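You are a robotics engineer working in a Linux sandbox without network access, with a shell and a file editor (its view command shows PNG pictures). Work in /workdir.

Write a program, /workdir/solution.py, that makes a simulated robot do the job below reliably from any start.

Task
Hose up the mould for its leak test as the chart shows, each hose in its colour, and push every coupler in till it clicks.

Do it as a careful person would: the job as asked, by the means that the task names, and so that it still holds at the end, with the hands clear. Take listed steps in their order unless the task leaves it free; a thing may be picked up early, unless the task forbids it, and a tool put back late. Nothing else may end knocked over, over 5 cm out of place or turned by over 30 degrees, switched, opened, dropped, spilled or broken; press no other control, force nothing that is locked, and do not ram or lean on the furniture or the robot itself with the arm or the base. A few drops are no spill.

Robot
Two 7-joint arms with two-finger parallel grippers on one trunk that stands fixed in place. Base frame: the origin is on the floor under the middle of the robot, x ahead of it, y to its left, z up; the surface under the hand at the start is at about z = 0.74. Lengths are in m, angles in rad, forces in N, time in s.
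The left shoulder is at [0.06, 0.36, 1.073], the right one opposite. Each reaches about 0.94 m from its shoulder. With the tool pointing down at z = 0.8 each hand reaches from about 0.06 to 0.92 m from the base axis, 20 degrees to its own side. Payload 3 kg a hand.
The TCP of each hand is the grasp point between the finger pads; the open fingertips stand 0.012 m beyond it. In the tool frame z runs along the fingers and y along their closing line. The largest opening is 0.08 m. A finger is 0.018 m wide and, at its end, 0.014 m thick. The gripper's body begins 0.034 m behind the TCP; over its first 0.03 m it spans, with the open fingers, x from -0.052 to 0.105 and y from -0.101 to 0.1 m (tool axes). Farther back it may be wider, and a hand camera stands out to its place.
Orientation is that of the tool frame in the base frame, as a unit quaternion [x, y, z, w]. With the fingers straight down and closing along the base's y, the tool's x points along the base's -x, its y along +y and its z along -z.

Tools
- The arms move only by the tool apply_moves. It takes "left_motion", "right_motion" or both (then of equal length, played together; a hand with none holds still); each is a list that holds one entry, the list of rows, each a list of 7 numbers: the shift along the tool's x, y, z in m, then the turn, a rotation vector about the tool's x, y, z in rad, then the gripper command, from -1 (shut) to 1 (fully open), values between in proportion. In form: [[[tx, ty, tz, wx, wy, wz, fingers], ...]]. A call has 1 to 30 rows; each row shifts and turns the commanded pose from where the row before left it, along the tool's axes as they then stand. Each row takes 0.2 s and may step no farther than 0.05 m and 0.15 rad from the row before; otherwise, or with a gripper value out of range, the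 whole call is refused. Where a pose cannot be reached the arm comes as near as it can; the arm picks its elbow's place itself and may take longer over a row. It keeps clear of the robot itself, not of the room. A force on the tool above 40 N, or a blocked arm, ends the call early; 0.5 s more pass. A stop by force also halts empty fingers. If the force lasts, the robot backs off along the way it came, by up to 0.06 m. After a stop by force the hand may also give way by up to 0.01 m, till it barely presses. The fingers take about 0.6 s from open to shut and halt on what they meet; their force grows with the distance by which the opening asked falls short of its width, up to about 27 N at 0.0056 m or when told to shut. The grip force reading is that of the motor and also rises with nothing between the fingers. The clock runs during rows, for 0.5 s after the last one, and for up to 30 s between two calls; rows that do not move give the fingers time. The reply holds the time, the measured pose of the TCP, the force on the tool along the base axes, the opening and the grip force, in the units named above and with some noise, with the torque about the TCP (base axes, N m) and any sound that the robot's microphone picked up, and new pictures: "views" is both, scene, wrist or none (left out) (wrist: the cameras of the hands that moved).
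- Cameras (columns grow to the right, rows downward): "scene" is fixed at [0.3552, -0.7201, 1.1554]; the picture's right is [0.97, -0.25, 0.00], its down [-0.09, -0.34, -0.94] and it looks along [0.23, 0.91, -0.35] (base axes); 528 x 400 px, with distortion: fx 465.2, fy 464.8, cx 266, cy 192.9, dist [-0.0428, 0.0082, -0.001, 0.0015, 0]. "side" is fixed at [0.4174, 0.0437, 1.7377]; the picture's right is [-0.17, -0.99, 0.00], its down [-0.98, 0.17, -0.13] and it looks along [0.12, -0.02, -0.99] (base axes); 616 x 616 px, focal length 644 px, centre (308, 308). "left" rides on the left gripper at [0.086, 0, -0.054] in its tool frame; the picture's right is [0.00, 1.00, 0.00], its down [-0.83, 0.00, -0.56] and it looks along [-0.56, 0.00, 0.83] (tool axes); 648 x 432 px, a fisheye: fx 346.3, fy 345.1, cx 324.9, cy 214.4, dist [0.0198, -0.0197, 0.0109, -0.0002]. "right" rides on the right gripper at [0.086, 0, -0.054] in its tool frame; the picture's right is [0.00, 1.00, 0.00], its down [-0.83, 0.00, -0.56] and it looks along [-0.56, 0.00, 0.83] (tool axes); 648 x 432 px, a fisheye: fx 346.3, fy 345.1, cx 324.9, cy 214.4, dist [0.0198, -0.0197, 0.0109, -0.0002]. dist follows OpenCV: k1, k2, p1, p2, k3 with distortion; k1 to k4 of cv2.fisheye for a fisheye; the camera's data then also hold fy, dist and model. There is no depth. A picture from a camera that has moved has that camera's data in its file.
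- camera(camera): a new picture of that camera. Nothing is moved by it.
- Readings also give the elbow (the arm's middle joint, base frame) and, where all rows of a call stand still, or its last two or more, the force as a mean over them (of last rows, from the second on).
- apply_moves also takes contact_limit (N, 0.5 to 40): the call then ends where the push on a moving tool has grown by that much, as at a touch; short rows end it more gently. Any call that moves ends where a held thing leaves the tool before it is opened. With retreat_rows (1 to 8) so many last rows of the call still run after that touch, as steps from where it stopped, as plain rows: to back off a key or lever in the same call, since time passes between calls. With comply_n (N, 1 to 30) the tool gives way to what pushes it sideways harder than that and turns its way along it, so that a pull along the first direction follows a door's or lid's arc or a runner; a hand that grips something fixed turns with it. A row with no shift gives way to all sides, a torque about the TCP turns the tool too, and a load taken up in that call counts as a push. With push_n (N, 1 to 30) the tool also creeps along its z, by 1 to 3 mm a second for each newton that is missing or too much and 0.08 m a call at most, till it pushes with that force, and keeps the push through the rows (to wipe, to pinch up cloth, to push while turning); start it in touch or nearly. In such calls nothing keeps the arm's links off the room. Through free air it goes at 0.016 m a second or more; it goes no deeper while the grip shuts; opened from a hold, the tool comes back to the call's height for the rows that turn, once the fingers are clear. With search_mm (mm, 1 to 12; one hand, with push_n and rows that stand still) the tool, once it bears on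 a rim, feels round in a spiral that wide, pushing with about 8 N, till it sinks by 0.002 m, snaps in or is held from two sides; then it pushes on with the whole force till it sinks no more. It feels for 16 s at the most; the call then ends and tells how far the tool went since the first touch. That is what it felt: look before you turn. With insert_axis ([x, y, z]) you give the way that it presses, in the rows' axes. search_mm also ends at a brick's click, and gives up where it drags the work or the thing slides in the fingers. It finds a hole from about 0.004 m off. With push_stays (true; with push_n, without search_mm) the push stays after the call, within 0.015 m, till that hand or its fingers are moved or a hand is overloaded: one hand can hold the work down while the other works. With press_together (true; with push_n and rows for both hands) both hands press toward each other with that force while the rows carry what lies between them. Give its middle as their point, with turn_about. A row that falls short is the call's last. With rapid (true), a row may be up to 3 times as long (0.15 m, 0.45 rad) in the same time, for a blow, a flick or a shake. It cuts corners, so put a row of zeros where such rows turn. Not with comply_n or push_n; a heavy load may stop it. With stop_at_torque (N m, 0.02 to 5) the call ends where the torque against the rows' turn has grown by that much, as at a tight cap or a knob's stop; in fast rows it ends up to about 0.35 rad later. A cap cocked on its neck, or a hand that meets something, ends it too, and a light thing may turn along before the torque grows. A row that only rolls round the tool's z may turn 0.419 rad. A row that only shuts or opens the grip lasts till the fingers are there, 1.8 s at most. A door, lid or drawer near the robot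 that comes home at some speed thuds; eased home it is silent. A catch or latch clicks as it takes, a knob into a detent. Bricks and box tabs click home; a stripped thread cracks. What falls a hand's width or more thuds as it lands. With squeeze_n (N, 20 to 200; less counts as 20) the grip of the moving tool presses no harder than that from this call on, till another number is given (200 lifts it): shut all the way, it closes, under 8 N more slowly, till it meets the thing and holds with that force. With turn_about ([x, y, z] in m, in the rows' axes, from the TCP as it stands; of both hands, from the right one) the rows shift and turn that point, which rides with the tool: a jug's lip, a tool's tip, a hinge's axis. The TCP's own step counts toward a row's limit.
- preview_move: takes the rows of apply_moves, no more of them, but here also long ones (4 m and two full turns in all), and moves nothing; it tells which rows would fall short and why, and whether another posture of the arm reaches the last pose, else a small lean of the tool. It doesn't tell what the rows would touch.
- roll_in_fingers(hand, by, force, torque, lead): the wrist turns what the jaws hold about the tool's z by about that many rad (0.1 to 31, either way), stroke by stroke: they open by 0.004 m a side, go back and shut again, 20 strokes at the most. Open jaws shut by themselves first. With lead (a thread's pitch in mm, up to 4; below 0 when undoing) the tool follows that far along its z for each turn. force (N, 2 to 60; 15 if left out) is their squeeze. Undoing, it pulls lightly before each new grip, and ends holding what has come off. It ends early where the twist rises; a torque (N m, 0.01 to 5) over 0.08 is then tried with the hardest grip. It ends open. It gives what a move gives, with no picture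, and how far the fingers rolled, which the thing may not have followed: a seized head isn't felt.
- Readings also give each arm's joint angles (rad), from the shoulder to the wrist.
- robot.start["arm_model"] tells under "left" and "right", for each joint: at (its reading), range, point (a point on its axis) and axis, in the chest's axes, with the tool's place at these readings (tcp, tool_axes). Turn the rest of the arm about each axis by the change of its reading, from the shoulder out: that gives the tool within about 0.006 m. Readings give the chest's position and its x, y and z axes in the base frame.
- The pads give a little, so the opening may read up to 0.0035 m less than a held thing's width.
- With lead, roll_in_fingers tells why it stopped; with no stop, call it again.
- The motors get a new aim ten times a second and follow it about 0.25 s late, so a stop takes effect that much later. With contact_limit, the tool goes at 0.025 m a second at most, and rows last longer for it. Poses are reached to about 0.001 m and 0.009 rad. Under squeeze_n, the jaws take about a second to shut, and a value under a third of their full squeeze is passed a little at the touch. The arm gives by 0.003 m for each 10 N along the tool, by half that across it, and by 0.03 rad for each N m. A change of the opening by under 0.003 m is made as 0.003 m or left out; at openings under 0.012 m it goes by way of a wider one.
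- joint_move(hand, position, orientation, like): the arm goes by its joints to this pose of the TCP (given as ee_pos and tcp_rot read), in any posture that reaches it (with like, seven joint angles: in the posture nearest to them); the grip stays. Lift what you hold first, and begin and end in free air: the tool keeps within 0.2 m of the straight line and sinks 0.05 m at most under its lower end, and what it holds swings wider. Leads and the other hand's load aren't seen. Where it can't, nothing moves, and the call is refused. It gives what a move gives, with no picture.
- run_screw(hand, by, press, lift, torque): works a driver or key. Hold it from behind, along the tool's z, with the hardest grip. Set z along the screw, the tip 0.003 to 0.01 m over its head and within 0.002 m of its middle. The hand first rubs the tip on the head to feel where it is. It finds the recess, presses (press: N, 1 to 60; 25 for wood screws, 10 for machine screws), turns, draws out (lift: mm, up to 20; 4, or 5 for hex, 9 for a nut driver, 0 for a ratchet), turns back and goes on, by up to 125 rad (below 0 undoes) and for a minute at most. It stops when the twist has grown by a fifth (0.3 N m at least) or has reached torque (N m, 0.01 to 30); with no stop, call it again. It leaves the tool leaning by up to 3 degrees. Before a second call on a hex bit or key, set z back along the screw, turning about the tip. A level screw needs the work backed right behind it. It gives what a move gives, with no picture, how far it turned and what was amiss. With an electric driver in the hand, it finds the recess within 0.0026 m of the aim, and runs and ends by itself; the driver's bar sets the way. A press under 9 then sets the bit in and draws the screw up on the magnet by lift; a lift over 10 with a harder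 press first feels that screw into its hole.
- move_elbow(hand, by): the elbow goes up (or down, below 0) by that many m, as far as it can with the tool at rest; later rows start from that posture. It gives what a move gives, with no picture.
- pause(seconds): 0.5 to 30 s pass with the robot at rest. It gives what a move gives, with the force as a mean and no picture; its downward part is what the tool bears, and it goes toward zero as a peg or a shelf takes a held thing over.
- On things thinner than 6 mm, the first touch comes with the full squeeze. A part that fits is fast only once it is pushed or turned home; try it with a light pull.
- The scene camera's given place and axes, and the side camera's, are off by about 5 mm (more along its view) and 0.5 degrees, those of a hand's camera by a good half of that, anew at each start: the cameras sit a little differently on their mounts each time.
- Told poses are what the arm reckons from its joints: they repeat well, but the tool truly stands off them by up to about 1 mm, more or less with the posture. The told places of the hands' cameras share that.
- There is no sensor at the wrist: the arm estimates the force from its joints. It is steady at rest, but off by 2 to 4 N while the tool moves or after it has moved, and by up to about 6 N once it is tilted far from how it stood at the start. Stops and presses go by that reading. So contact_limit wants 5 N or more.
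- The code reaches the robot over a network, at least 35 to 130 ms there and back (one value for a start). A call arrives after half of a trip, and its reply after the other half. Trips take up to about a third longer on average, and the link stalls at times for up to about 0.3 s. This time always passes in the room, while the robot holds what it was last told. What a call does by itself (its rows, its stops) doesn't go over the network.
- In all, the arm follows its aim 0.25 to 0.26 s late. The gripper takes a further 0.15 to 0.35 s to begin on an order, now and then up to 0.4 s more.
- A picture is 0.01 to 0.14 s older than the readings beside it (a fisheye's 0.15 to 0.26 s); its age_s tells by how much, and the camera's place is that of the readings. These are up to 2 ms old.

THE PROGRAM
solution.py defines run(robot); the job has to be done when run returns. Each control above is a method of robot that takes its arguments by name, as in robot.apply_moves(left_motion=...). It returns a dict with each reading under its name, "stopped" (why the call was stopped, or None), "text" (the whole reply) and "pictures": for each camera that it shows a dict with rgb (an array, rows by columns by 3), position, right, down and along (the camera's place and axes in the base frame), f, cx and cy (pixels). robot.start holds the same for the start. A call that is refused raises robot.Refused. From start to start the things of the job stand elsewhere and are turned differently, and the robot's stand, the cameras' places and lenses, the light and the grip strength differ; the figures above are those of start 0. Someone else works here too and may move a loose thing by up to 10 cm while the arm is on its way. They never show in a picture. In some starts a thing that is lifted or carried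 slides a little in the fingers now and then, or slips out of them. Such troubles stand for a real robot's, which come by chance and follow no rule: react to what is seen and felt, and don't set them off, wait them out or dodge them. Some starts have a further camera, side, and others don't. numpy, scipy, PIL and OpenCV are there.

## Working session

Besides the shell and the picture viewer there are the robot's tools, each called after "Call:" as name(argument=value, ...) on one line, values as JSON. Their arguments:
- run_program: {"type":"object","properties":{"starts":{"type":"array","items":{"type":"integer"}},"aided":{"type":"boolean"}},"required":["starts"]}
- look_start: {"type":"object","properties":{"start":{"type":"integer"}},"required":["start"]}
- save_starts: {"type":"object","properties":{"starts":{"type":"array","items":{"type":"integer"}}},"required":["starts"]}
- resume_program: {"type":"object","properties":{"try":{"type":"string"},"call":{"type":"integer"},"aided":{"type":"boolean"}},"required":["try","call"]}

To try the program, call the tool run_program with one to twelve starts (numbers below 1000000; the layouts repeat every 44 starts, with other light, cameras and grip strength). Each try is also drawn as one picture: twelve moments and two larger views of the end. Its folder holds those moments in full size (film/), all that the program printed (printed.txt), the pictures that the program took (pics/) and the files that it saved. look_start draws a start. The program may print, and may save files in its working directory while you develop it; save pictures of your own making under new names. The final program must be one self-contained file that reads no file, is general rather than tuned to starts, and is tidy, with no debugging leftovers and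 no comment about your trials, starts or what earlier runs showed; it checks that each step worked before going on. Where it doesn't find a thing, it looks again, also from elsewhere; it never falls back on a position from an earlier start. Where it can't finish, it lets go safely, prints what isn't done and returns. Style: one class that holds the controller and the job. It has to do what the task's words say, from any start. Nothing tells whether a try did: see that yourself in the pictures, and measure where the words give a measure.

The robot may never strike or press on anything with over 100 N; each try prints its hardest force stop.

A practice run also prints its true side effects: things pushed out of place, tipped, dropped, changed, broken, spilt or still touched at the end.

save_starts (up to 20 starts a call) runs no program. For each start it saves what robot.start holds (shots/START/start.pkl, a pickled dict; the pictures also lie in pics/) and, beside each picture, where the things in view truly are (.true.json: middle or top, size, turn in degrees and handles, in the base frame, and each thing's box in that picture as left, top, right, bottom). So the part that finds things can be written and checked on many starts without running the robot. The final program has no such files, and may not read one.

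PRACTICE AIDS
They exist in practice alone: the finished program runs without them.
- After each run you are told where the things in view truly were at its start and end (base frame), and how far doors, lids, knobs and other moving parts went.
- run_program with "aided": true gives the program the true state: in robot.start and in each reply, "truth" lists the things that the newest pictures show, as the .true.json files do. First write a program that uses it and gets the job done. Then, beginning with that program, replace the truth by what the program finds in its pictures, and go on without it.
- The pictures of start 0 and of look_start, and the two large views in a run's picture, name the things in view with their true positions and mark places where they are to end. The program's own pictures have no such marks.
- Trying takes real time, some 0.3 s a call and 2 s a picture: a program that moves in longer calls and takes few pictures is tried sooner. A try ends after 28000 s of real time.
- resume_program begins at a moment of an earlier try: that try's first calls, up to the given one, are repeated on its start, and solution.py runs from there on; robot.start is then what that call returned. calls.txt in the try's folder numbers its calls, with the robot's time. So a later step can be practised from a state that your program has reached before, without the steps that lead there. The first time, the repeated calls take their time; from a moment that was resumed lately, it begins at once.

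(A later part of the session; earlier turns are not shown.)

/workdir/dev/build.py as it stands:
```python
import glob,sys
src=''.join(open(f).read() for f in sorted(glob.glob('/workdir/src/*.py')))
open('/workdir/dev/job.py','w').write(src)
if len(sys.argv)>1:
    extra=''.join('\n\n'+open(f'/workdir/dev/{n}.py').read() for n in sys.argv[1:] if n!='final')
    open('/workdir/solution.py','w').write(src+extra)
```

```bash
cd /workdir && python3 dev/build.py final && wc -l solution.py && awk 'length>120' solution.py | wc -l && grep -n '^class \|^def \|^import\|^from' solution.py && cp solution.py tmp/final_042.py && cp -r src tmp/src_042 && ls tmp | head -50
```

```text
1133 solution.py
0
6:from collections import Counter
7:from itertools import product
8:from types import SimpleNamespace
10:import cv2
11:import numpy as np
12:from scipy.optimize import least_squares
13:from scipy.spatial import cKDTree
14:from scipy.spatial.transform import Rotation
88:def turn(vector):
93:def unit(vectors):
98:def ramp(values, low, high):
103:def heading(yaw, pitch=0.0):
109:def within_blocks(points, margin=0.0):
115:def tool_axes(yaw=0.0, tilt=0.0, roll=0.0):
120:class HoseJob:
1131:def run(robot):
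a.png
a1.png
all.txt
b.png
best.pkl
final_026.py
final_032.py
final_042.py
m_scene_0.png
m_scene_12.png
m_scene_24.png
m_scene_36.png
m_side_0.png
m_side_12.png
m_side_24.png
m_side_36.png
scenes
sol_020.py
src_020
src_026
src_028
src_031
src_042
```

```bash
cd /workdir && sed -n 1,420p solution.py
```

```text
"""Hose up the mould for its leak test.

All planning is done in the rig frame: its origin lies on the table in the plane of the port faces,
x points into the blocks, y to the left and z up. Lengths are in m, angles in rad, forces in N.
"""
from collections import Counter
from itertools import product
from types import SimpleNamespace

import cv2
import numpy as np
from scipy.optimize import least_squares
from scipy.spatial import cKDTree
from scipy.spatial.transform import Rotation

# The chart's hoses in the order of work, from right to left. Each is plugged into its first port, and
# its loose end is laid down at `wait`, clear of the hoses before it, to be taken to the second port.
# Till its turn comes a hose belongs in its `lane`, with its first end at `spot`, where no plugged
# hose will cover it. `lift` is the height at which its first end is carried.
CHART = tuple(SimpleNamespace(colour=colour, first=first, second=second, wait=wait, lane=lane, spot=spot, lift=lift)
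              for colour, first, second, wait, lane, spot, lift in (
                  ("black", "D", "E", -0.225, (-0.31, -0.105), -0.165, 0.15),
                  ("red", "F", "OUT 2", -0.08, (-0.122, 0.01), -0.095, 0.15),
                  ("blue", "C", "IN 2", 0.03, (-0.022, 0.115), 0.005, 0.15),
                  ("blue", "A", "IN 1", 0.11, (0.04, 0.235), 0.175, 0.15),
                  ("red", "OUT 1", "B", 0.14, (0.222, 0.36), 0.25, 0.33)))

# The rig: place of each port along the faces, and the blocks as (right end, left end, height).
PORTS = {"A": 0.21, "B": 0.14, "IN 1": 0.07, "OUT 1": 0.03, "IN 2": -0.01, "OUT 2": -0.05,
         "C": -0.115, "D": -0.155, "E": -0.195, "F": -0.235}
PORT_HEIGHT = 0.042
LABEL_HEIGHT = 0.068
BLOCKS = ((0.11, 0.24, 0.09), (-0.07, 0.09, 0.076), (-0.26, -0.09, 0.09))

# The table: its height over the floor, and how far back and to the right a hose may be drawn on it.
TABLE_LEVEL, TABLE_CORNER = 0.74, np.array([-0.28, -0.27])

# A coupler, along its axis from its middle toward its tip, and the place of that middle once it is home.
REAR, SLEEVE_REAR, COLLAR_FRONT, TIP = -0.028, -0.018, 0.012, 0.028
SLEEVE_RADIUS, FERRULE_RADIUS, NIPPLE_RADIUS = 0.008, 0.005, 0.004
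SEATED = -0.013

# A hose, the step by which it is traced, and how far apart its ends come to lie when it is laid down.
COLOURS = ("red", "blue", "black")
HOSE_RADIUS, HOSE_LENGTH, TRACE_STEP, HANGING_GAP = 0.0033, 0.336, 0.007, 0.06

# Distances behind a coupler's middle at which it is taken, the best first, and the most a grasp may cost.
ON_SLEEVE, ON_LEG, ON_HOSE = (0.009, 0.012, 0.006), np.arange(0.032, 0.15, 0.009), np.arange(0.032, 0.24, 0.009)
CLEAR_GRASP = 2.2

# The most burden from a hose that lies on top with which the one beneath is lifted first.
SAFE_BURDEN = 0.9

# Spots on and around a coupler: place along it, distance from its axis (both in mm), angle from the
# side that faces the camera, and how much the hose's colour and brass there speak for a coupler.
COUPLER_SPOTS = np.array(
    [(s, r, a, w, 0) for s in (-15, -9, -3, 1) for a in (-90, 90) for r, w in ((6.3, 1), (9.7, -0.7))]
    + [(s, 7.8, a, w, -w) for s, w in ((2.3, 0.7), (5.8, -0.7)) for a in (-50, 0, 50)]
    + [(-16, 8, -50, 1, 0), (-16, 8, 50, 1, 0), (-22, 5, 0, -1, 0), (-25, 5, 0, -1, 0), (-32, 0, 0, 1, 0)]
    + [(s, r, a, 0, w) for s in (7, 10) for a in (-90, 90) for r, w in ((5.5, 1), (9, -0.7))]
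    + [(s, r, a, 0, w) for s in (19, 23) for a in (-90, 90) for r, w in ((2.3, 1), (5.8, -0.7))]
    + [(16, 0, 0, 0, 1), (25.5, 0, 0, 0, 1), (30.5, 0, 0, 0, -1)]) * [0.001, 0.001, np.pi / 180, 1, 1]

# The robot: each hand's side, its camera, the left shoulder, a good posture and the tool's working heights.
HANDS = {"left": 1.0, "right": -1.0}
CAMERA_IN_TOOL = np.array([0.086, 0.0, -0.054])
CAMERA_DIP = 0.974
SHOULDER = np.array([0.06, 0.36, 1.073])
ELBOW_UP = [0.0, 0.2, 0.0, 2.0, 0.0, 1.0, 0.0]
GRASP_HEIGHT, CARRY_HEIGHT, HANGING_HEIGHT = 0.0165, 0.075, 0.33

# The length of the last stretch to a grasp, which runs along the tool.
WAY_IN = 0.075

# Pitches and yaws, in turn, by which a coupler that binds in its bore is rocked under the push.
ROCKING = np.radians([(0, 0), (2, 0), (-2, 0), (0, 2), (0, -2), (4, 0), (2, 2), (2, -2), (-2, -2), (-2, 2), (-4, 0)])

# Points on the outline of a hand and its camera, in tool axes.
HAND_OUTLINE = np.array(
    [(x, y, z) for x, z in ((0.021, -0.037), (0.026, -0.055), (0.029, -0.07), (0.032, -0.085))
     for x in (-x, x) for y in np.linspace(-0.107, 0.107, 15)]
    + [(x, y, z) for x, z in ((-0.0525, -0.0455), (-0.04, -0.0455), (-0.0525, -0.06), (0.04, -0.045),
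                              (0.055, -0.047), (0.07, -0.05), (0.088, -0.049), (0.099, -0.056), (0.109, -0.064))
       for y in (-0.016, 0.0, 0.016)])
X, Y, Z = np.eye(3)


def turn(vector):
    """The matrix of a rotation vector."""
    return Rotation.from_rotvec(vector).as_matrix()


def unit(vectors):
    """The vectors scaled to length 1."""
    return vectors / (np.linalg.norm(vectors, axis=-1, keepdims=True) + 1e-12)


def ramp(values, low, high):
    """Goes from 0 at low to 1 at high, and stays there beyond them."""
    return np.clip((values - low) / (high - low), 0.0, 1.0)


def heading(yaw, pitch=0.0):
    """Unit vectors with that yaw that rise by that pitch."""
    yaw, pitch = np.broadcast_arrays(yaw, pitch)
    return np.stack([np.cos(yaw) * np.cos(pitch), np.sin(yaw) * np.cos(pitch), np.sin(pitch)], -1)


def within_blocks(points, margin=0.0):
    """Whether points lie in, or within a margin of, the row of blocks."""
    return ((points[..., 0] > -margin) & (points[..., 1] > BLOCKS[-1][0] - margin)
            & (points[..., 1] < BLOCKS[0][1] + margin))


def tool_axes(yaw=0.0, tilt=0.0, roll=0.0):
    """Axes of a tool that points down, its camera behind it and its fingertips tilted forward."""
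    return turn(yaw * Z) @ turn(roll * X) @ turn(-tilt * Y) @ np.diag([-1.0, 1.0, -1.0])


class HoseJob:
    """Controls both arms and does the job."""

    def __init__(self, robot):
        self.robot = robot
        self.reading = dict(robot.start)
        self.opening = {hand: 0.08 for hand in HANDS}
        self.frame = {hand: (TABLE_LEVEL * Z, np.eye(3)) for hand in HANDS}
        self.mount = {hand: np.zeros(6) for hand in HANDS}
        self.heard = ""
        self.clicked = set()
        self.tries = Counter()
        self.snags = []
        self.undone = list(CHART)
        self.aim = {hand: self.base_pose(hand) for hand in HANDS}

    # ------------------------------------------------------------------ moving

    def base_pose(self, hand):
        """Measured place and axes of the tool in the base frame."""
        return (np.array(self.reading[hand + "_ee_pos"], float),
                Rotation.from_quat(self.reading[hand + "_tcp_rot"]).as_matrix())

    def pose(self, hand):
        """Measured place and axes of the tool in the rig frame."""
        (origin, axes), (place, tool) = self.frame[hand], self.base_pose(hand)
        return (place - origin) @ axes, axes.T @ tool

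    def force(self, hand):
        """The force on the tool along the rig's axes."""
        return np.array(self.reading[hand + "_wrist_force"], float) @ self.frame[hand][1]

    def width(self, hand):
        """The measured opening of the fingers."""
        return self.reading[hand + "_grip_width"]

    def send(self, hand, rows, **options):
        """Plays rows of (shift, turn) with the hand's present opening and keeps track of its aim."""
        fingers = float(np.clip(self.opening[hand] / 0.04 - 1.0, -1.0, 1.0))
        motion = [[[*map(float, row), fingers] for row in rows]]
        reply = self.robot.apply_moves(**{hand + "_motion": motion}, **options)
        self.reading.update(reply)
        self.heard += str(reply.get("heard") or "")
        place, tool = self.aim[hand]
        for row in np.array(rows, float):
            place, tool = place + tool @ row[:3], tool @ turn(row[3:])
        self.aim[hand] = place, tool
        if reply["stopped"] or "push_n" in options:
            self.aim[hand] = self.base_pose(hand)
        return reply

    @staticmethod
    def inward_turn(hand, tool):
        """How far a tool is turned toward the other hand's side, which is the way its wrist turns farthest."""
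        return (HANDS[hand] * np.arctan2(tool[0, 1], tool[1, 1]) + 2.2) % (2 * np.pi) - 2.2

    def rows_to(self, hand, way, step):
        """Rows that take the hand's aim through the poses of a way given in the rig frame."""
        (origin, axes), (place, tool) = self.frame[hand], self.aim[hand]
        rows = []
        for goal, goal_tool in way:
            shift = origin + axes @ goal - place
            spin = Rotation.from_matrix(tool.T @ axes @ goal_tool).as_rotvec()
            inward = self.inward_turn(hand, axes @ goal_tool) - self.inward_turn(hand, tool)
            if HANDS[hand] * inward * (tool @ spin)[2] > 1.0:
                # The short way round would run into the wrist's stop.
                spin -= 2 * np.pi * unit(spin)
            count = int(np.ceil(max(np.linalg.norm(shift) / step,
                                    np.linalg.norm(spin) / min(0.14, 7 * step), 1e-9)))
            for _ in range(count):
                rows.append([*(shift @ tool / count), *(spin / count)])
                tool = tool @ turn(spin / count)
            place = place + shift
        return rows

    def move(self, hand, way, step=0.045, rest=0, **options):
        """Goes through the poses of a way; the reply tells whether something stopped it."""
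        rows = self.rows_to(hand, way, step) + [[0.0] * 6] * rest
        views = options.pop("views", "none")
        for first in range(0, len(rows), 30):
            last = first + 30 >= len(rows)
            reply = self.send(hand, rows[first:first + 30], views=views if last else "none", **options)
            if reply["stopped"]:
                break
        return reply

    def free_move(self, hand, way, **options):
        """A move that begins at rest in free air, and so is reckoned from the measured pose."""
        self.aim[hand] = self.base_pose(hand)
        return self.move(hand, way, **options)

    def set_fingers(self, hand, opening):
        """Opens or shuts the fingers with the arm at rest."""
        self.opening[hand] = opening
        self.send(hand, [[0.0] * 6])

    def hand_for(self, y):
        """The hand on whose side of the robot a place along the rig lies."""
        origin, axes = self.frame["left"]
        return "left" if (origin + y * axes[:, 1])[1] > 0 else "right"

    def park(self, hand):
        """Takes the hand up and out to its own side, and unwinds the arm if its joints have drifted."""
        origin, axes = self.frame[hand]
        place, tool = self.pose(hand)
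        spot = (np.array([0.66, HANDS[hand] * 0.42, TABLE_LEVEL + 0.28]) - origin) @ axes
        if np.linalg.norm(place - spot) > 0.03:
            raised = np.array([place[0], place[1], max(place[2], 0.15)])
            self.free_move(hand, [(raised, tool), (spot, tool_axes())])
        if abs(self.reading[hand + "_joint angles"][2]) > 0.3:
            try:
                self.reading.update(self.robot.joint_move(
                    hand=hand, position=(origin + axes @ spot).tolist(), like=ELBOW_UP,
                    orientation=Rotation.from_matrix(axes @ tool_axes()).as_quat().tolist()))
            except self.robot.Refused:
                print(f"The {hand} arm keeps its posture.")

    # ------------------------------------------------------------------ cameras

    def look(self, hand, eye, target, yaw=0.0, roll=0.0):
        """Takes a picture with the hand's camera at the eye point, dipped toward the target."""
        sight = np.subtract(target, eye)
        dip = np.arctan2(-sight[2], sight @ heading(yaw))
        tool = tool_axes(yaw, CAMERA_DIP - dip, roll)
        reply = self.free_move(hand, [(eye - tool @ CAMERA_IN_TOOL, tool)], rest=2, views="wrist")
        return self.view(hand, reply)

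    def view(self, hand, reply):
        """The hand's picture in a reply, with its colour maps."""
        picture = reply["pictures"][hand]
        told = np.array([picture["right"], picture["down"], picture["along"]], float).T
        smooth = cv2.GaussianBlur(picture["rgb"].astype(np.float32), (0, 0), 0.6)
        logs = np.log(smooth + 8.0)
        warm, cold = logs[..., 0] - logs[..., 1], logs[..., 2] - logs[..., 1]
        view = SimpleNamespace(
            hand=hand, picture=picture, smooth=smooth, opening=self.width(hand),
            warm=warm - np.median(warm), cold=cold - np.median(cold),
            told=(np.array(picture["position"], float), Rotation.from_matrix(told).as_matrix()))
        return self.place_view(view, self.mount[hand], self.frame[hand])

    @staticmethod
    def place_view(view, mount, frame):
        """Sets the camera's pose in the rig frame from its told pose and its error on the mount."""
        (place, axes), (origin, rig) = view.told, frame
        view.eye = (place + axes @ mount[:3] - origin) @ rig
        view.axes = rig.T @ axes @ turn(mount[3:])
        return view

    @staticmethod
    def project(view, points):
        """Columns and rows of points in a fisheye picture, and the pixels that a metre spans there."""
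        lens = view.picture
        local = (points - view.eye) @ view.axes
        across = np.hypot(local[..., 0], local[..., 1]) + 1e-12
        angle = np.minimum(np.arctan2(across, local[..., 2]), 1.4)
        k1, k2, k3, k4 = lens["dist"]
        square = angle * angle
        gain = angle * (1 + square * (k1 + square * (k2 + square * (k3 + square * k4)))) / across
        return (lens["cx"] + lens["f"] * gain * local[..., 0], lens["cy"] + lens["fy"] * gain * local[..., 1],
                lens["f"] / np.hypot(across, local[..., 2]))

    @staticmethod
    def pixels(image, columns, rows, outside=0.0):
        """Values of an image at pixel places of any shape."""
        count, pad = columns.size, -columns.size % 512
        places = [np.pad(v.ravel().astype(np.float32), (0, pad)).reshape(-1, 512) for v in (columns, rows)]
        values = cv2.remap(image, *places, cv2.INTER_LINEAR, borderValue=(outside,) * 4)
        return values.reshape(count + pad, -1)[:count].reshape(columns.shape + image.shape[2:])

    def sample(self, view, image, points):
        """Values of one of a view's images where it shows these points."""
        return self.pixels(image, *self.project(view, points)[:2])

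    # ------------------------------------------------------------------ finding the rig

    def rough_rig(self, views):
        """The rig's frame from the manifold's coloured labels and the brass rings, within a centimetre."""
        cell = 0.002
        ahead, aside = np.meshgrid(np.arange(0.45, 1.0, cell), np.arange(-0.55, 0.55, cell), indexing="ij")
        grid = np.stack([ahead, aside, 0 * ahead], -1)
        around = heading(np.pi / 2, np.arange(8) * np.pi / 4)
        rings = blue = red = 0.0
        for view in views:
            ring, outer = (np.array([self.sample(view, -view.cold, grid + PORT_HEIGHT * Z + radius * way)
                                     for way in around]) for radius in (0.0068, 0.014))
            middle = self.sample(view, -view.cold, grid + PORT_HEIGHT * Z)
            rise = np.sort(ring, 0)[:5].mean(0) - np.maximum(middle, np.sort(outer, 0)[4:].mean(0))
            rings = np.maximum(rings, np.clip(rise / 0.15, 0, 1))
            labels = grid + LABEL_HEIGHT * Z
            blue = np.maximum(blue, np.clip(self.sample(view, view.cold - view.warm, labels) / 0.5, 0, 1))
            red = np.maximum(red, np.clip(self.sample(view, view.warm, labels) / 0.4 - 0.5, 0, 1))
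        rings = cv2.GaussianBlur(cv2.dilate(rings, np.ones((7, 7), np.uint8)), (0, 0), 1.5)
        labels = cv2.blur(blue - red, (13, 13))
        marks = [(rings, 1.0, offset) for offset in PORTS.values()]
        marks += [(labels, 3.0 if name.startswith("IN") else -3.0, offset)
                  for name, offset in PORTS.items() if name.startswith(("IN", "OUT"))]
        best = None
        for yaw in np.radians(np.arange(-30.0, 30.5)):
            score = sum(weight * cv2.warpAffine(
                image, np.float32([[1, 0, -offset * np.cos(yaw) / cell], [0, 1, offset * np.sin(yaw) / cell]]),
                image.shape[::-1]) for image, weight, offset in marks)
            peak = np.unravel_index(score.argmax(), score.shape)
            if best is None or score[peak] > best[0]:
                best = score[peak], grid[peak] + TABLE_LEVEL * Z, turn(yaw * Z)
        return best[1:]

    def spot_port(self, view, name, reach):
        """Pixel of a port's middle if its ring shows within reach of where it should be, else None."""
        cell, half = 0.0004, 28
        middle = np.array([0.0, PORTS[name], PORT_HEIGHT])
        if unit(middle - view.eye)[0] < 0.45:
            return None
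        steps = np.arange(-half - int(reach / cell), half + int(reach / cell) + 1) * cell
        patch = middle + steps[None, :, None] * Y + steps[:, None, None] * Z
        columns, rows, _ = self.project(view, patch)
        if np.isnan(self.pixels(view.cold, columns, rows, np.nan)).any():
            return None
        radius = np.hypot(*np.mgrid[-half:half + 1, -half:half + 1]) * cell
        ring = cv2.GaussianBlur(((radius > 0.005) & (radius < 0.009)).astype(np.float32), (0, 0), 1.5)
        bore = cv2.GaussianBlur((radius > 0.0045).astype(np.float32), (0, 0), 1.5)
        ring_match = cv2.matchTemplate(self.pixels(-view.cold, columns, rows), ring, cv2.TM_CCOEFF_NORMED)
        bore_match = cv2.matchTemplate(self.pixels(view.smooth[..., 0], columns, rows), bore, cv2.TM_CCOEFF_NORMED)
        score = ring_match + bore_match
        row, column = np.unravel_index(score.argmax(), score.shape)
        if min(row, column) == 0 or max(row, column) == len(score) - 1:
            return None
        if ring_match[row, column] < 0.6 or bore_match[row, column] < 0.5:
            return None
        found = patch[row + half, column + half].copy()
        for axis, (low, top, high) in ((1, score[row, column - 1:column + 2]), (2, score[row - 1:row + 2, column])):
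            found[axis] += cell * 0.5 * (low - high) / (low - 2 * top + high)
        return np.array(self.project(view, found)[:2])

    def fit_rig(self, hand, views):
        """Fits the rig's frame and the camera's error on its mount to the ports; tells how many fit."""
        def frame_of(values):
            return values[:3], turn(values[3:6])

        def misses(values):
            found = []
            for view, ports, seen in sightings:
                self.place_view(view, values[6:], frame_of(values))
                found.append(np.stack(self.project(view, ports)[:2], -1) - seen)
            return np.concatenate(found)

        def residuals(values):
            level = [(values[2] - TABLE_LEVEL) / 0.003, values[3] / 0.002, values[4] / 0.0002]
            return np.r_[misses(values).ravel(), level, values[6:9] / 0.006, values[9:] / 0.008]

        origin, axes = self.frame[hand]
        values = np.r_[origin, Rotation.from_matrix(axes).as_rotvec(), self.mount[hand]]
        for reach in (0.016, 0.005):
            sightings = []
            for view in views:
                self.place_view(view, values[6:], frame_of(values))
                seen = {name: self.spot_port(view, name, reach) for name in PORTS}
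                names = [name for name in PORTS if seen[name] is not None]
                if names:
                    sightings.append((view, np.array([[0.0, PORTS[name], PORT_HEIGHT] for name in names]),
                                      np.array([seen[name] for name in names])))
            if not sightings:
                return 0
            values = least_squares(residuals, values, loss="soft_l1", x_scale=0.001).x
        self.frame[hand], self.mount[hand] = frame_of(values), values[6:]
        return int((np.linalg.norm(misses(values), axis=1) < 1.5).sum())

    def find_rig(self):
        """Finds the rig with both hands' cameras and calibrates each of them on its ports."""
        for back, height, aside in ((0.40, 0.26, 0.2), (0.46, 0.32, 0.25), (0.34, 0.24, 0.3)):
            views = []
            for hand, side in HANDS.items():
                self.frame[hand], self.mount[hand] = (TABLE_LEVEL * Z, np.eye(3)), np.zeros(6)
                eye = np.array([back, side * aside, height])
                views.append(self.look(hand, eye, [back + 0.3, eye[1], PORT_HEIGHT]))
            self.frame = dict.fromkeys(HANDS, self.rough_rig(views))
            self.park("right")
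            if all(self.calibrate(hand) for hand in HANDS):
                return True
        return False

    def calibrate(self, hand):
        """Looks at the ports from several sides; true if the fit explains enough of them."""
        origin, axes = self.frame[hand]
        middle = HANDS[hand] * 0.12 - 0.5 * (origin @ axes)[1]
        views, fitting = [], 0
        for back, aside, height, yaw, roll, aim in (
                (0.19, 0.0, 0.22, 0.0, 0.0, 0.04), (0.16, 0.1, 0.19, -0.55, 0.0, 0.04),
                (0.17, 0.0, 0.20, 0.0, -0.4, 0.04), (0.17, 0.0, 0.14, 0.0, 0.0, 0.04),
                (0.17, 0.0, 0.20, 0.0, 0.4, 0.04), (0.16, -0.1, 0.19, 0.55, 0.0, 0.04),
                (0.15, 0.0, 0.19, 0.0, 0.0, -0.02)):
            eye = np.array([-back, middle + aside, height])
            views.append(self.look(hand, eye, [0.0, middle, aim], yaw, roll))
            if len(views) in (2, 7):
                fitting = self.fit_rig(hand, views)
                if fitting < 2 * len(views):
                    break
        self.park(hand)
        return fitting >= 14

    # ------------------------------------------------------------------ seeing hoses and couplers
```

```bash
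cd /workdir && sed -n 420,790p solution.py
```

```text
    @staticmethod
    def add_shares(view):
        """Adds each pixel's share of each colour, its depth inside that colour and whether it is seen."""
        bright = cv2.morphologyEx(view.smooth.max(-1), cv2.MORPH_OPEN, np.ones((5, 5), np.uint8))
        around = cv2.blur(cv2.medianBlur(np.uint8(view.smooth.mean(-1)), 91), (15, 15)) + 1.0
        red = ramp(view.warm + 0.4 * view.cold, 0.2, 0.65)
        blue = ramp(view.cold - view.warm, 0.25, 0.7)
        brass = ramp(-view.cold - 0.35 * np.maximum(view.warm, 0), 0.12, 0.4)
        black = ramp(bright / around - view.cold, 0.62, 0.34) * np.clip(1 - 2 * (red + blue + brass), 0, 1)
        rows, columns = np.indices(bright.shape)
        seen = (rows < 304) | (np.abs(columns - view.picture["cx"]) < 1600 * view.opening - 25)
        seen &= rows < 400
        view.seen = np.float32(seen * ramp(np.abs(columns - view.picture["cx"]), 350, 150))
        shares = np.float32(np.dstack([red, blue, black, brass]))
        view.shares = shares * view.seen[..., None]
        view.depths = np.dstack([cv2.distanceTransform(inside, cv2.DIST_L2, 5)
                                 - cv2.distanceTransform(1 - inside, cv2.DIST_L2, 5) - inside + 0.5
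                                 for inside in np.uint8(shares.transpose(2, 0, 1) > 0.5)]).astype(np.float32)
        return view

    @staticmethod
    def nearest(views, y):
        """The views taken nearest to a place along the rig."""
        return sorted(views, key=lambda view: abs(view.eye[1] - y))[:5]

    def likeness(self, views, poses, colour):
        """How well couplers of a colour at poses of (x, y, z, yaw, pitch) fit the pictures, up to 1."""
        along, out, angle, coloured, brassy = COUPLER_SPOTS.T
        middles, axes = poses[:, None, :3], heading(poses[:, None, 3], poses[:, None, 4])
        channel, wanted = COLOURS.index(colour), np.maximum(coloured, 0) + np.maximum(brassy, 0)
        total, count = 0.0, 0.3 * wanted.sum()
        for view in views:
            side = unit(np.cross(axes, view.eye - middles))
            spots = (middles + along[:, None] * axes + (out * np.sin(angle))[:, None] * side
                     + (out * np.cos(angle))[:, None] * np.cross(side, axes))
            columns, rows, _ = self.project(view, spots)
            outside = ~within_blocks(spots)
            shares = self.pixels(view.shares, columns, rows) * outside[..., None]
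            covered = np.delete(shares[..., :3], channel, -1).max(-1)
            total = total + shares[..., channel] @ coloured + shares[..., 3] @ brassy + 0.3 * covered @ wanted
            count = count + (self.pixels(view.seen, columns, rows) * outside) @ wanted
        return total / count

    def fit_coupler(self, views, pose, colour, spread=(0.003, 0.003, 0.003, 0.12, 0.12)):
        """The coupler that fits the pictures best near a pose, with the colour that it shows there."""
        random, spread, views = np.random.default_rng(0), np.array(spread), self.nearest(views, pose[1])
        for _ in range(9):
            tried = pose + random.normal(size=(120, 5)) * spread
            lowest = SLEEVE_RADIUS + 0.005 * np.abs(tried[:, 4])
            tried[:, 2] = np.maximum(tried[:, 2], lowest)
            score = self.likeness(views, tried, colour)
            score -= 0.1 * np.abs(tried[:, 4]) + 6 * np.minimum(tried[:, 2] - lowest, 0.003)
            best = tried[np.argsort(-score)[:14]]
            pose, spread = best.mean(0), 0.35 * spread + 0.75 * best.std(0)
        score, colour = max((self.likeness(views, pose[None], key)[0], key) for key in COLOURS)
        if pose[2] < SLEEVE_RADIUS + 0.003:
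            # Flat on the table a coupler can only dip, and light from above makes its tip seem higher.
            pose[4] = min(1.3 * (pose[4] - 0.01), 0.0)
        return SimpleNamespace(colour=colour, pose=pose, middle=pose[:3], yaw=pose[3], axis=heading(*pose[3:]),
                               score=score, port=None, mate=None, course=None)

    def loose_couplers(self, views):
        """The couplers that lie on the table or on each other, found by their brass."""
        left = max(view.eye[1] for view in views) + 0.06
        grid = np.mgrid[-0.32:0.07:0.003, -0.35:left:0.003, 0.008:0.033:0.008].reshape(3, -1).T
        grid = grid[~within_blocks(grid, 0.002) & (grid[:, 0] + grid[:, 1] < 0.41)]
        brass, seen = 0.0, 0.5
        for view in views:
            columns, rows, _ = self.project(view, grid)
            brass = brass + self.pixels(view.shares[..., 3].copy(), columns, rows)
            seen = seen + self.pixels(view.seen, columns, rows)
        share = brass / seen - 4 * (grid[:, 2] - SLEEVE_RADIUS)
        seeds = []
        for spot in grid[share > 0.45][np.argsort(-share[share > 0.45])]:
            if all(np.linalg.norm((spot - seed) * [1, 1, 0.6]) > 0.005 for seed in seeds):
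                seeds.append(spot)
        yaws = np.linspace(-np.pi, np.pi, 28, endpoint=False)
        poses = np.array([[*(seed - along * heading(yaw)), yaw, 0.0]
                          for seed in seeds[:250] for yaw in yaws for along in (0.008, 0.021)]).reshape(-1, 5)
        if len(poses) == 0:
            return []
        fits = []
        for colour in COLOURS:
            score = self.likeness(views, poses, colour)
            while score.max() > 0.3:
                pose = poses[score.argmax()]
                fits.append(self.fit_coupler(views, pose, colour))
                for taken in (pose, fits[-1].pose):
                    score[np.linalg.norm(poses[:, :2] - taken[:2], axis=1) < 0.011] = 0.0
        return fits

    def port_coupler(self, views, name):
        """The coupler that best fits what shows in line with a port."""
        poses = np.array([[x, PORTS[name], PORT_HEIGHT, 0.0, 0.0] for x in np.arange(-0.026, -0.008, 0.001)])
        scores = {colour: self.likeness(views, poses, colour) for colour in COLOURS}
        colour = max(COLOURS, key=lambda key: scores[key].max())
        coupler = self.fit_coupler(views, poses[scores[colour].argmax()], colour, (0.001, 0.0, 0.0, 0.0, 0.0))
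        coupler.port = name
        return coupler

    def find_couplers(self, views):
        """All that looks like a coupler in the pictures, the likeliest first."""
        fits = self.loose_couplers(views) + [self.port_coupler(views, name) for name in PORTS]
        couplers = []
        for fit in sorted(fits, key=lambda fit: -fit.score - 0.2 * bool(fit.port)):
            collar = fit.middle + 0.008 * fit.axis
            if fit.score > (0.3 if fit.port else 0.42) and not within_blocks(fit.middle) and all(
                    np.linalg.norm(((other.middle + along * other.axis) - collar) * [1, 1, 0.5]) > 0.011
                    for other in couplers for along in (-0.006, 0.008)):
                couplers.append(fit)
        return couplers

    def hose_likeness(self, views, points, colour):
        """How well the middle of a hose of a colour at these points fits the pictures, up to 1."""
        channel, total, count = COLOURS.index(colour), 0.0, 0.3
        for view in views:
            columns, rows, scale = self.project(view, points)
            depths, seen = self.pixels(view.depths, columns, rows), self.pixels(view.seen, columns, rows)
            fit = np.clip(depths[:, channel] / (scale * HOSE_RADIUS), -1.5, 0.9)
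            total = total + seen * np.where(depths.max(1) > 0, np.maximum(fit, 0.1), fit)
            count = count + seen
        return total / count

    def trace(self, views, coupler, others):
        """Follows the hose from a coupler; gives its likeliest course and the best one to each other.

        The course is None where no hose leaves the coupler.
        """
        step = TRACE_STEP
        bends = np.array([(yaw, pitch) for yaw in (0, -0.1, 0.1, -0.24, 0.24, -0.45, 0.45)
                          for pitch in (0, -0.14, 0.14)])
        courses = (coupler.middle + REAR * coupler.axis)[None, None]
        ways, scores = np.array([[coupler.yaw + np.pi, -coupler.pose[4]]]), np.zeros(1)
        arrivals, likeliest = {}, None
        for count in range(1, int(1.1 * HOSE_LENGTH / step)):
            parents = np.repeat(np.arange(len(ways)), len(bends))
            bend = np.tile(bends, (len(ways), 1))
            ways = ways[parents] + bend
            points = courses[parents, -1] + step * heading(*ways.T)
            ways[points[:, 2] < HOSE_RADIUS, 1] = 0.0
            points[:, 2] = np.maximum(points[:, 2], HOSE_RADIUS)
            scores = (scores[parents] + self.hose_likeness(views, points, coupler.colour)
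                      - bend ** 2 @ [2.0, 4.0] - 0.4 * ways[:, 1] ** 2 - 1.5 * points[:, 2])
            order = np.argsort(-scores)
            cells = np.floor(np.c_[points / [0.003, 0.003, 0.004], ways / [0.25, 0.3]]) @ 101.0 ** np.arange(5)
            kept = order[np.sort(np.unique(cells[order], return_index=True)[1])[:260]]
            courses = np.concatenate([courses[parents[kept]], points[kept, None]], 1)
            ways, scores = ways[kept], scores[kept]
            if count == 12 and scores[0] < -0.4 * count and not coupler.port:
                return None, {}
            if count * step <= HOSE_LENGTH:
                likeliest = courses[0]
            for index, other in enumerate(others):
                miss = np.linalg.norm(courses[:, -1] - other.middle - REAR * other.axis, axis=1)
                merit = (scores / count - 12 * miss - 4 * abs(count * step - HOSE_LENGTH)
                         - 0.5 * (1 - heading(*ways.T) @ other.axis))
                if merit.max() > arrivals.get(index, (0.0,))[0]:
                    arrivals[index] = merit.max(), courses[merit.argmax()]
        return likeliest, arrivals

    def read_scene(self, views):
        """The couplers in the pictures, each with the course of its hose and, if found, its mate."""
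        views = [self.add_shares(view) for view in views]
        couplers, links = self.find_couplers(views), []
        missing = Counter(hose.colour for hose in 2 * CHART)
        for coupler in couplers:
            if missing[coupler.colour] > 0:
                others = [other for other in couplers if other is not coupler and other.colour == coupler.colour]
                coupler.course, arrivals = self.trace(self.nearest(views, coupler.middle[1]), coupler, others)
                missing[coupler.colour] -= coupler.course is not None
                links += [(merit, coupler, others[index], course) for index, (merit, course) in arrivals.items()]
        for _, coupler, other, course in sorted(links, key=lambda link: -link[0]):
            if coupler.mate is None and other.mate is None and other.course is not None:
                coupler.mate, coupler.course = other, course
                other.mate, other.course = coupler, course[::-1]
        return [coupler for coupler in couplers if coupler.course is not None]

    def survey(self, askew=0):
        """Looks over the whole table with both hands; each value of askew gives other viewpoints."""
        first = -0.26 + 0.04 * np.sin(2.0 * askew)
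        views, places = [], [(first + 0.08 * index, (index + askew) % 2) for index in range(8 if askew < 2 else 9)]
        for hand, side in HANDS.items():
            self.opening[hand] = 0.08
            for y, far in places[::-int(side)]:
                if self.hand_for(y) == hand:
                    eye, dip = ((-0.25, y, 0.29), 1.19) if far else ((-0.16, y, 0.22), 1.17)
                    views.append(self.look(hand, np.array(eye), eye + heading(0.0, -dip)))
            self.park(hand)
        return self.read_scene(views)

    # ------------------------------------------------------------------ choosing a grasp

    @staticmethod
    def beads(coupler, share=0.5):
        """A coupler and that share of the hose as balls: place, radius, stiffness, distance from its middle."""
        along = np.arange(TIP - 0.002, REAR, -0.004)
        radii = np.select([along > COLLAR_FRONT, along > SLEEVE_REAR], [NIPPLE_RADIUS, SLEEVE_RADIUS], FERRULE_RADIUS)
        course = coupler.course[:int(share * len(coupler.course)) + 1] if coupler.mate else coupler.course
        steps = np.arange(0, len(course) - 0.9, 0.5)
        hose = np.array([np.interp(steps, np.arange(len(course)), values) for values in course.T]).T
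        places = np.r_[coupler.middle + along[:, None] * coupler.axis, hose]
        behind = np.r_[-along, -REAR + TRACE_STEP * steps]
        stiffness = 150 * (0.059 / np.maximum(behind + REAR, 0.018)) ** 3 if coupler.port else 0 * behind
        return np.c_[places, np.r_[radii, HOSE_RADIUS + 0 * steps], np.maximum(stiffness, 60), behind]

    def strain(self, hand, place, tool):
        """Grows from 0 to 1 as a pose of the tool nears the end of the arm's reach."""
        origin, axes = self.frame[hand]
        flange = origin + axes @ (place - 0.207 * tool[:, 2])
        return ramp(np.linalg.norm(flange - SHOULDER * [1, HANDS[hand], 1]), 0.775, 0.805)

    def plan_grasp(self, hand, coupler, scene, behind=ON_SLEEVE, port=None, either_way=False):
        """The grasp at one of these distances behind a coupler's middle that has the least in its way."""
        own = self.beads(coupler, 0.75)
        others = [self.beads(other, 0.25 if other is coupler.mate else 0.5) for other in scene if other is not coupler]
        balls = np.concatenate([own] + others + self.snags)
        best = SimpleNamespace(cost=np.inf)
        for rank, distance in enumerate(behind):
            if distance > own[-3, 5]:
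                break
            front, point, rear = (np.array([np.interp(distance + shift, own[:, 5], values) for values in own[:, :3].T])
                                  for shift in (-0.006, 0.0, 0.006))
            yaw = np.arctan2(*(front - rear)[1::-1])
            if either_way:
                yaw = (yaw + np.pi / 2) % np.pi - np.pi / 2
            held = (np.arange(len(balls)) < len(own)) & (np.abs(balls[:, 5] - distance) < 0.03)
            near = np.linalg.norm(balls[:, :3] - point, axis=1) < 0.14
            for skew, tilt in product((0, -0.14, 0.14, -0.28, 0.28, -0.42, 0.42), (0.35, 0.24, 0.44)):
                tool = tool_axes(yaw + skew, tilt + np.clip(coupler.pose[4], -0.1, 0.1) * (distance < 0.02))
                place = point + 0.007 * Z
                place[2] = max(place[2], GRASP_HEIGHT - 0.001 * (distance > -REAR))
                cost = 0.9 * abs(skew) + abs(tilt - 0.35) + 0.04 * rank + 4 * self.strain(hand, place, tool)
                inward = self.inward_turn(hand, self.frame[hand][1] @ tool)
                cost += 4 * ramp(max(-inward, inward - 1.7), 1.7, 2.0) + 0.5 * ramp(inward, 1.7, 3.4)
                if port:
                    cost += 4 * ramp(inward, 1.7, 2.0)
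                    cost += 4 * self.strain(hand, np.array([-0.023, PORTS[port], 0.05]), tool_axes(0.0, tilt))
                if cost < best.cost:
                    grasp = self.fit_fingers(place, tool, balls[near], held[near])
                    if cost + grasp.cost < best.cost:
                        best = grasp
                        best.cost += cost
                        best.hand, best.coupler, best.behind = hand, coupler, distance
        return best

    @staticmethod
    def fit_fingers(place, tool, balls, held):
        """The best opening, sideways offset and slant of the way in for a tool that grasps at a place."""
        outline = place + HAND_OUTLINE @ tool.T
        swept = np.concatenate([outline - rise * tool[:, 2] for rise in np.linspace(0.0, WAY_IN, 11)])
        for right, left, height in BLOCKS:
            if np.any((swept[:, 0] > -0.002) & (swept[:, 2] < height + 0.002)
                      & (swept[:, 1] > right - 0.012) & (swept[:, 1] < left + 0.012)):
                return SimpleNamespace(cost=np.inf)
        gaps = cKDTree(outline).query(balls[:, :3])[0] - balls[:, 3]
        brushing = 100 * np.maximum(0.004 - gaps, 0).max()
        local = (balls[:, :3] - place) @ tool
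        close = (np.abs(local[:, 0]) < 0.014 + balls[:, 3]) & (local[:, 2] < 0.012 + balls[:, 3])
        (x, y, z), radii, stiffness, held = local[close].T, balls[close, 3], balls[close, 4], held[close]
        options = np.array(list(product((0.03, 0.025, 0.021, 0.038), (0, -0.003, 0.003, -0.006, 0.006),
                                        (0, -0.012, 0.012))))
        opening, offset, slant = options.T[..., None]
        beside = np.abs(x) - 0.009
        passing = np.abs(y - offset - slant * ramp(0.012 - z, 0.014, 0.028))
        across = np.abs(passing - opening / 2 - 0.007) - 0.007
        gaps = (np.hypot(np.maximum(across, 0), np.maximum(beside, 0)) + np.minimum(np.maximum(across, beside), 0)
                - radii)
        landing = 400 * np.maximum(np.where(held, 0.004, 0.003) - gaps, 0) * np.where(held, 0.6, 1)
        level = ramp(beside - radii, 0.002, -0.001) * ~held
        pinching = 4.0 * level * (passing < opening / 2 + 0.007)
        outer = opening / 2 + 0.014 + 0.012 * ramp(z, 0.003, -0.035)
        pushing = level * stiffness * np.maximum(outer + radii - np.abs(y - offset), 0) / 7
        costs = (np.maximum(landing, pinching).max(1, initial=0) + pushing.max(1, initial=0)
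                 + np.abs(options - [0.03, 0, 0]) @ [8, 40, 20])
        opening, offset, slant = options[costs.argmin()]
        return SimpleNamespace(cost=costs.min() + brushing, place=place + offset * tool[:, 1], tool=tool,
                               opening=opening, slant=slant * tool[:, 1])

    @staticmethod
    def loose_others(coupler, scene):
        """The ends of the other hoses that are traced all the way and plugged in nowhere."""
        return [other for other in scene if other.mate and not other.port and not other.mate.port
                and other is not coupler and other is not coupler.mate]

    def burden(self, grasp, scene):
        """How badly a lift by this grasp would throw a hose that lies on top, and an end of that hose.

        The more hose has to pass under a crossing, the higher the other rises; by its couplers it tips over.
        """
        own, burdens = self.beads(grasp.coupler, 1.0), [(0.0, None)]
        passing = np.where(own[:, 5] > grasp.behind, own[-1, 5] - own[:, 5], own[:, 5]) / HOSE_LENGTH
        for other in self.loose_others(grasp.coupler, scene):
            cover = self.beads(other)
            gaps, nearest = cKDTree(cover[:, :2]).query(own[:, :2])
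            covered = (gaps < 0.003) & (cover[nearest, 2] > own[:, 2] + 0.002)
            burdens.append((np.max(covered * passing * (1 + ramp(cover[nearest, 5], 0.13, 0.06))), other))
        return max(burdens, key=lambda burden: burden[0])

    def plan_lift(self, ends, goals, scene, upper_leg=True):
        """The best grasp for laying a hose out with its ends at these goals; None if no part of it is free."""
        heights, grasps = [end.course[:16, 2].mean() for end in ends], []
        for index, (end, goal) in enumerate(zip(ends, goals)):
            beneath = upper_leg and heights[index] < max(heights) - 0.003
            for extra, behind in ((0.0, ON_SLEEVE), (0.8, ON_LEG)):
                grasp = self.plan_grasp(self.hand_for((end.middle[1] + goal) / 2), end, scene, behind)
                if grasp.cost < CLEAR_GRASP:
                    grasp.goal, (grasp.burden, grasp.cover) = goal, self.burden(grasp, scene)
                    grasp.cost += extra + 0.4 * index + 3.0 * beneath + 2.0 * grasp.burden
                    grasps.append(grasp)
        return min(grasps, key=lambda grasp: grasp.cost, default=None)

    def in_the_way(self, grasp, goals, scene):
        """An end of a loose hose that a lift by this grasp would throw, or that lies at its goals; else None."""
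        if grasp.burden > SAFE_BURDEN:
            return grasp.cover
        for other in self.loose_others(grasp.coupler, scene):
            across = np.r_[self.beads(other), self.beads(other.mate)][:, 1]
            if np.mean(np.abs(across - np.mean(goals)) < HANGING_GAP / 2 + 0.022) > 0.75:
                return other
        return None

    def free_place(self, end, taken, scene):
        """Goals nearby for a hose's right and left end, with the least under them and clear of those taken."""
        others = np.concatenate([self.beads(other) for other in scene if other is not end and other is not end.mate])
        shifts = np.arange(-0.2, 0.201, 0.005)
        middles = np.clip(end.course[:, 1].mean() + shifts, -0.22, 0.28)
        under = (np.abs(others[:, 1] - middles[:, None]) < HANGING_GAP / 2 + 0.012) & (others[:, 0] < -0.05)
        costs = under.sum(1) + 100 * np.abs(shifts) + 200 * ramp(np.abs(middles - np.mean(taken)), 0.075, 0.035)
        return middles[costs.argmin()] + np.array([-0.5, 0.5]) * HANGING_GAP

    # ------------------------------------------------------------------ handling a hose

    @staticmethod
    def way_out(grasp, length):
        """The poses by which the fingers leave a grasp, ending that far up along the tool."""
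        return [(grasp.place + share * grasp.slant - rise * grasp.tool[:, 2], grasp.tool)
                for share, rise in ((0, 0.014), (1, 0.028), (1, length))]

    def take(self, grasp):
        """Grasps as planned if the coupler still lies there; true if the fingers then hold what they should."""
        hand, coupler, self.heard = grasp.hand, grasp.coupler, ""
        low, middle, over = self.way_out(grasp, WAY_IN)
        self.opening[hand] = grasp.opening
        reply = self.free_move(hand, [(over[0] + 0.09 * Z, grasp.tool), over], rest=2, views="wrist")
        if reply["stopped"] or not self.still_there(self.view(hand, reply), grasp):
            return False
        last = [(grasp.place + rise * Z, grasp.tool) for rise in (0.003, 0.002, 0.001, 0.0)]
        self.free_move(hand, [middle, low] + last, step=0.01, contact_limit=12)
        if self.pose(hand)[0][2] > grasp.place[2] + 0.0025:
            self.note_snag(grasp)
        else:
            self.set_fingers(hand, 0.0)
            on_sleeve = grasp.behind < -SLEEVE_REAR
            if (0.0132 < self.width(hand) < 0.0165) if on_sleeve else (0.003 < self.width(hand) < 0.011):
                grasp.tip = (coupler.middle + TIP * coupler.axis - self.pose(hand)[0]) @ grasp.tool
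                return True
            self.note_snag(grasp)
            self.set_fingers(hand, grasp.opening)
        self.free_move(hand, [middle, over] if self.pose(hand)[0][2] < middle[0][2] else [over], step=0.02)
        return False

    def still_there(self, view, grasp):
        """Whether a close picture shows the coupler or hose where the survey had it."""
        views, coupler = [self.add_shares(view)], grasp.coupler
        if grasp.behind > -SLEEVE_REAR:
            beads = self.beads(coupler, 0.75)
            points = beads[np.abs(beads[:, 5] - grasp.behind) < 0.02, :3]
            return self.hose_likeness(views, points, coupler.colour).mean() > 0.0
        found = self.fit_coupler(views, coupler.pose, coupler.colour, (0.003, 0.002, 0.0, 0.05, 0.0))
        shift = (found.middle - coupler.middle) @ turn(coupler.yaw * Z)
```

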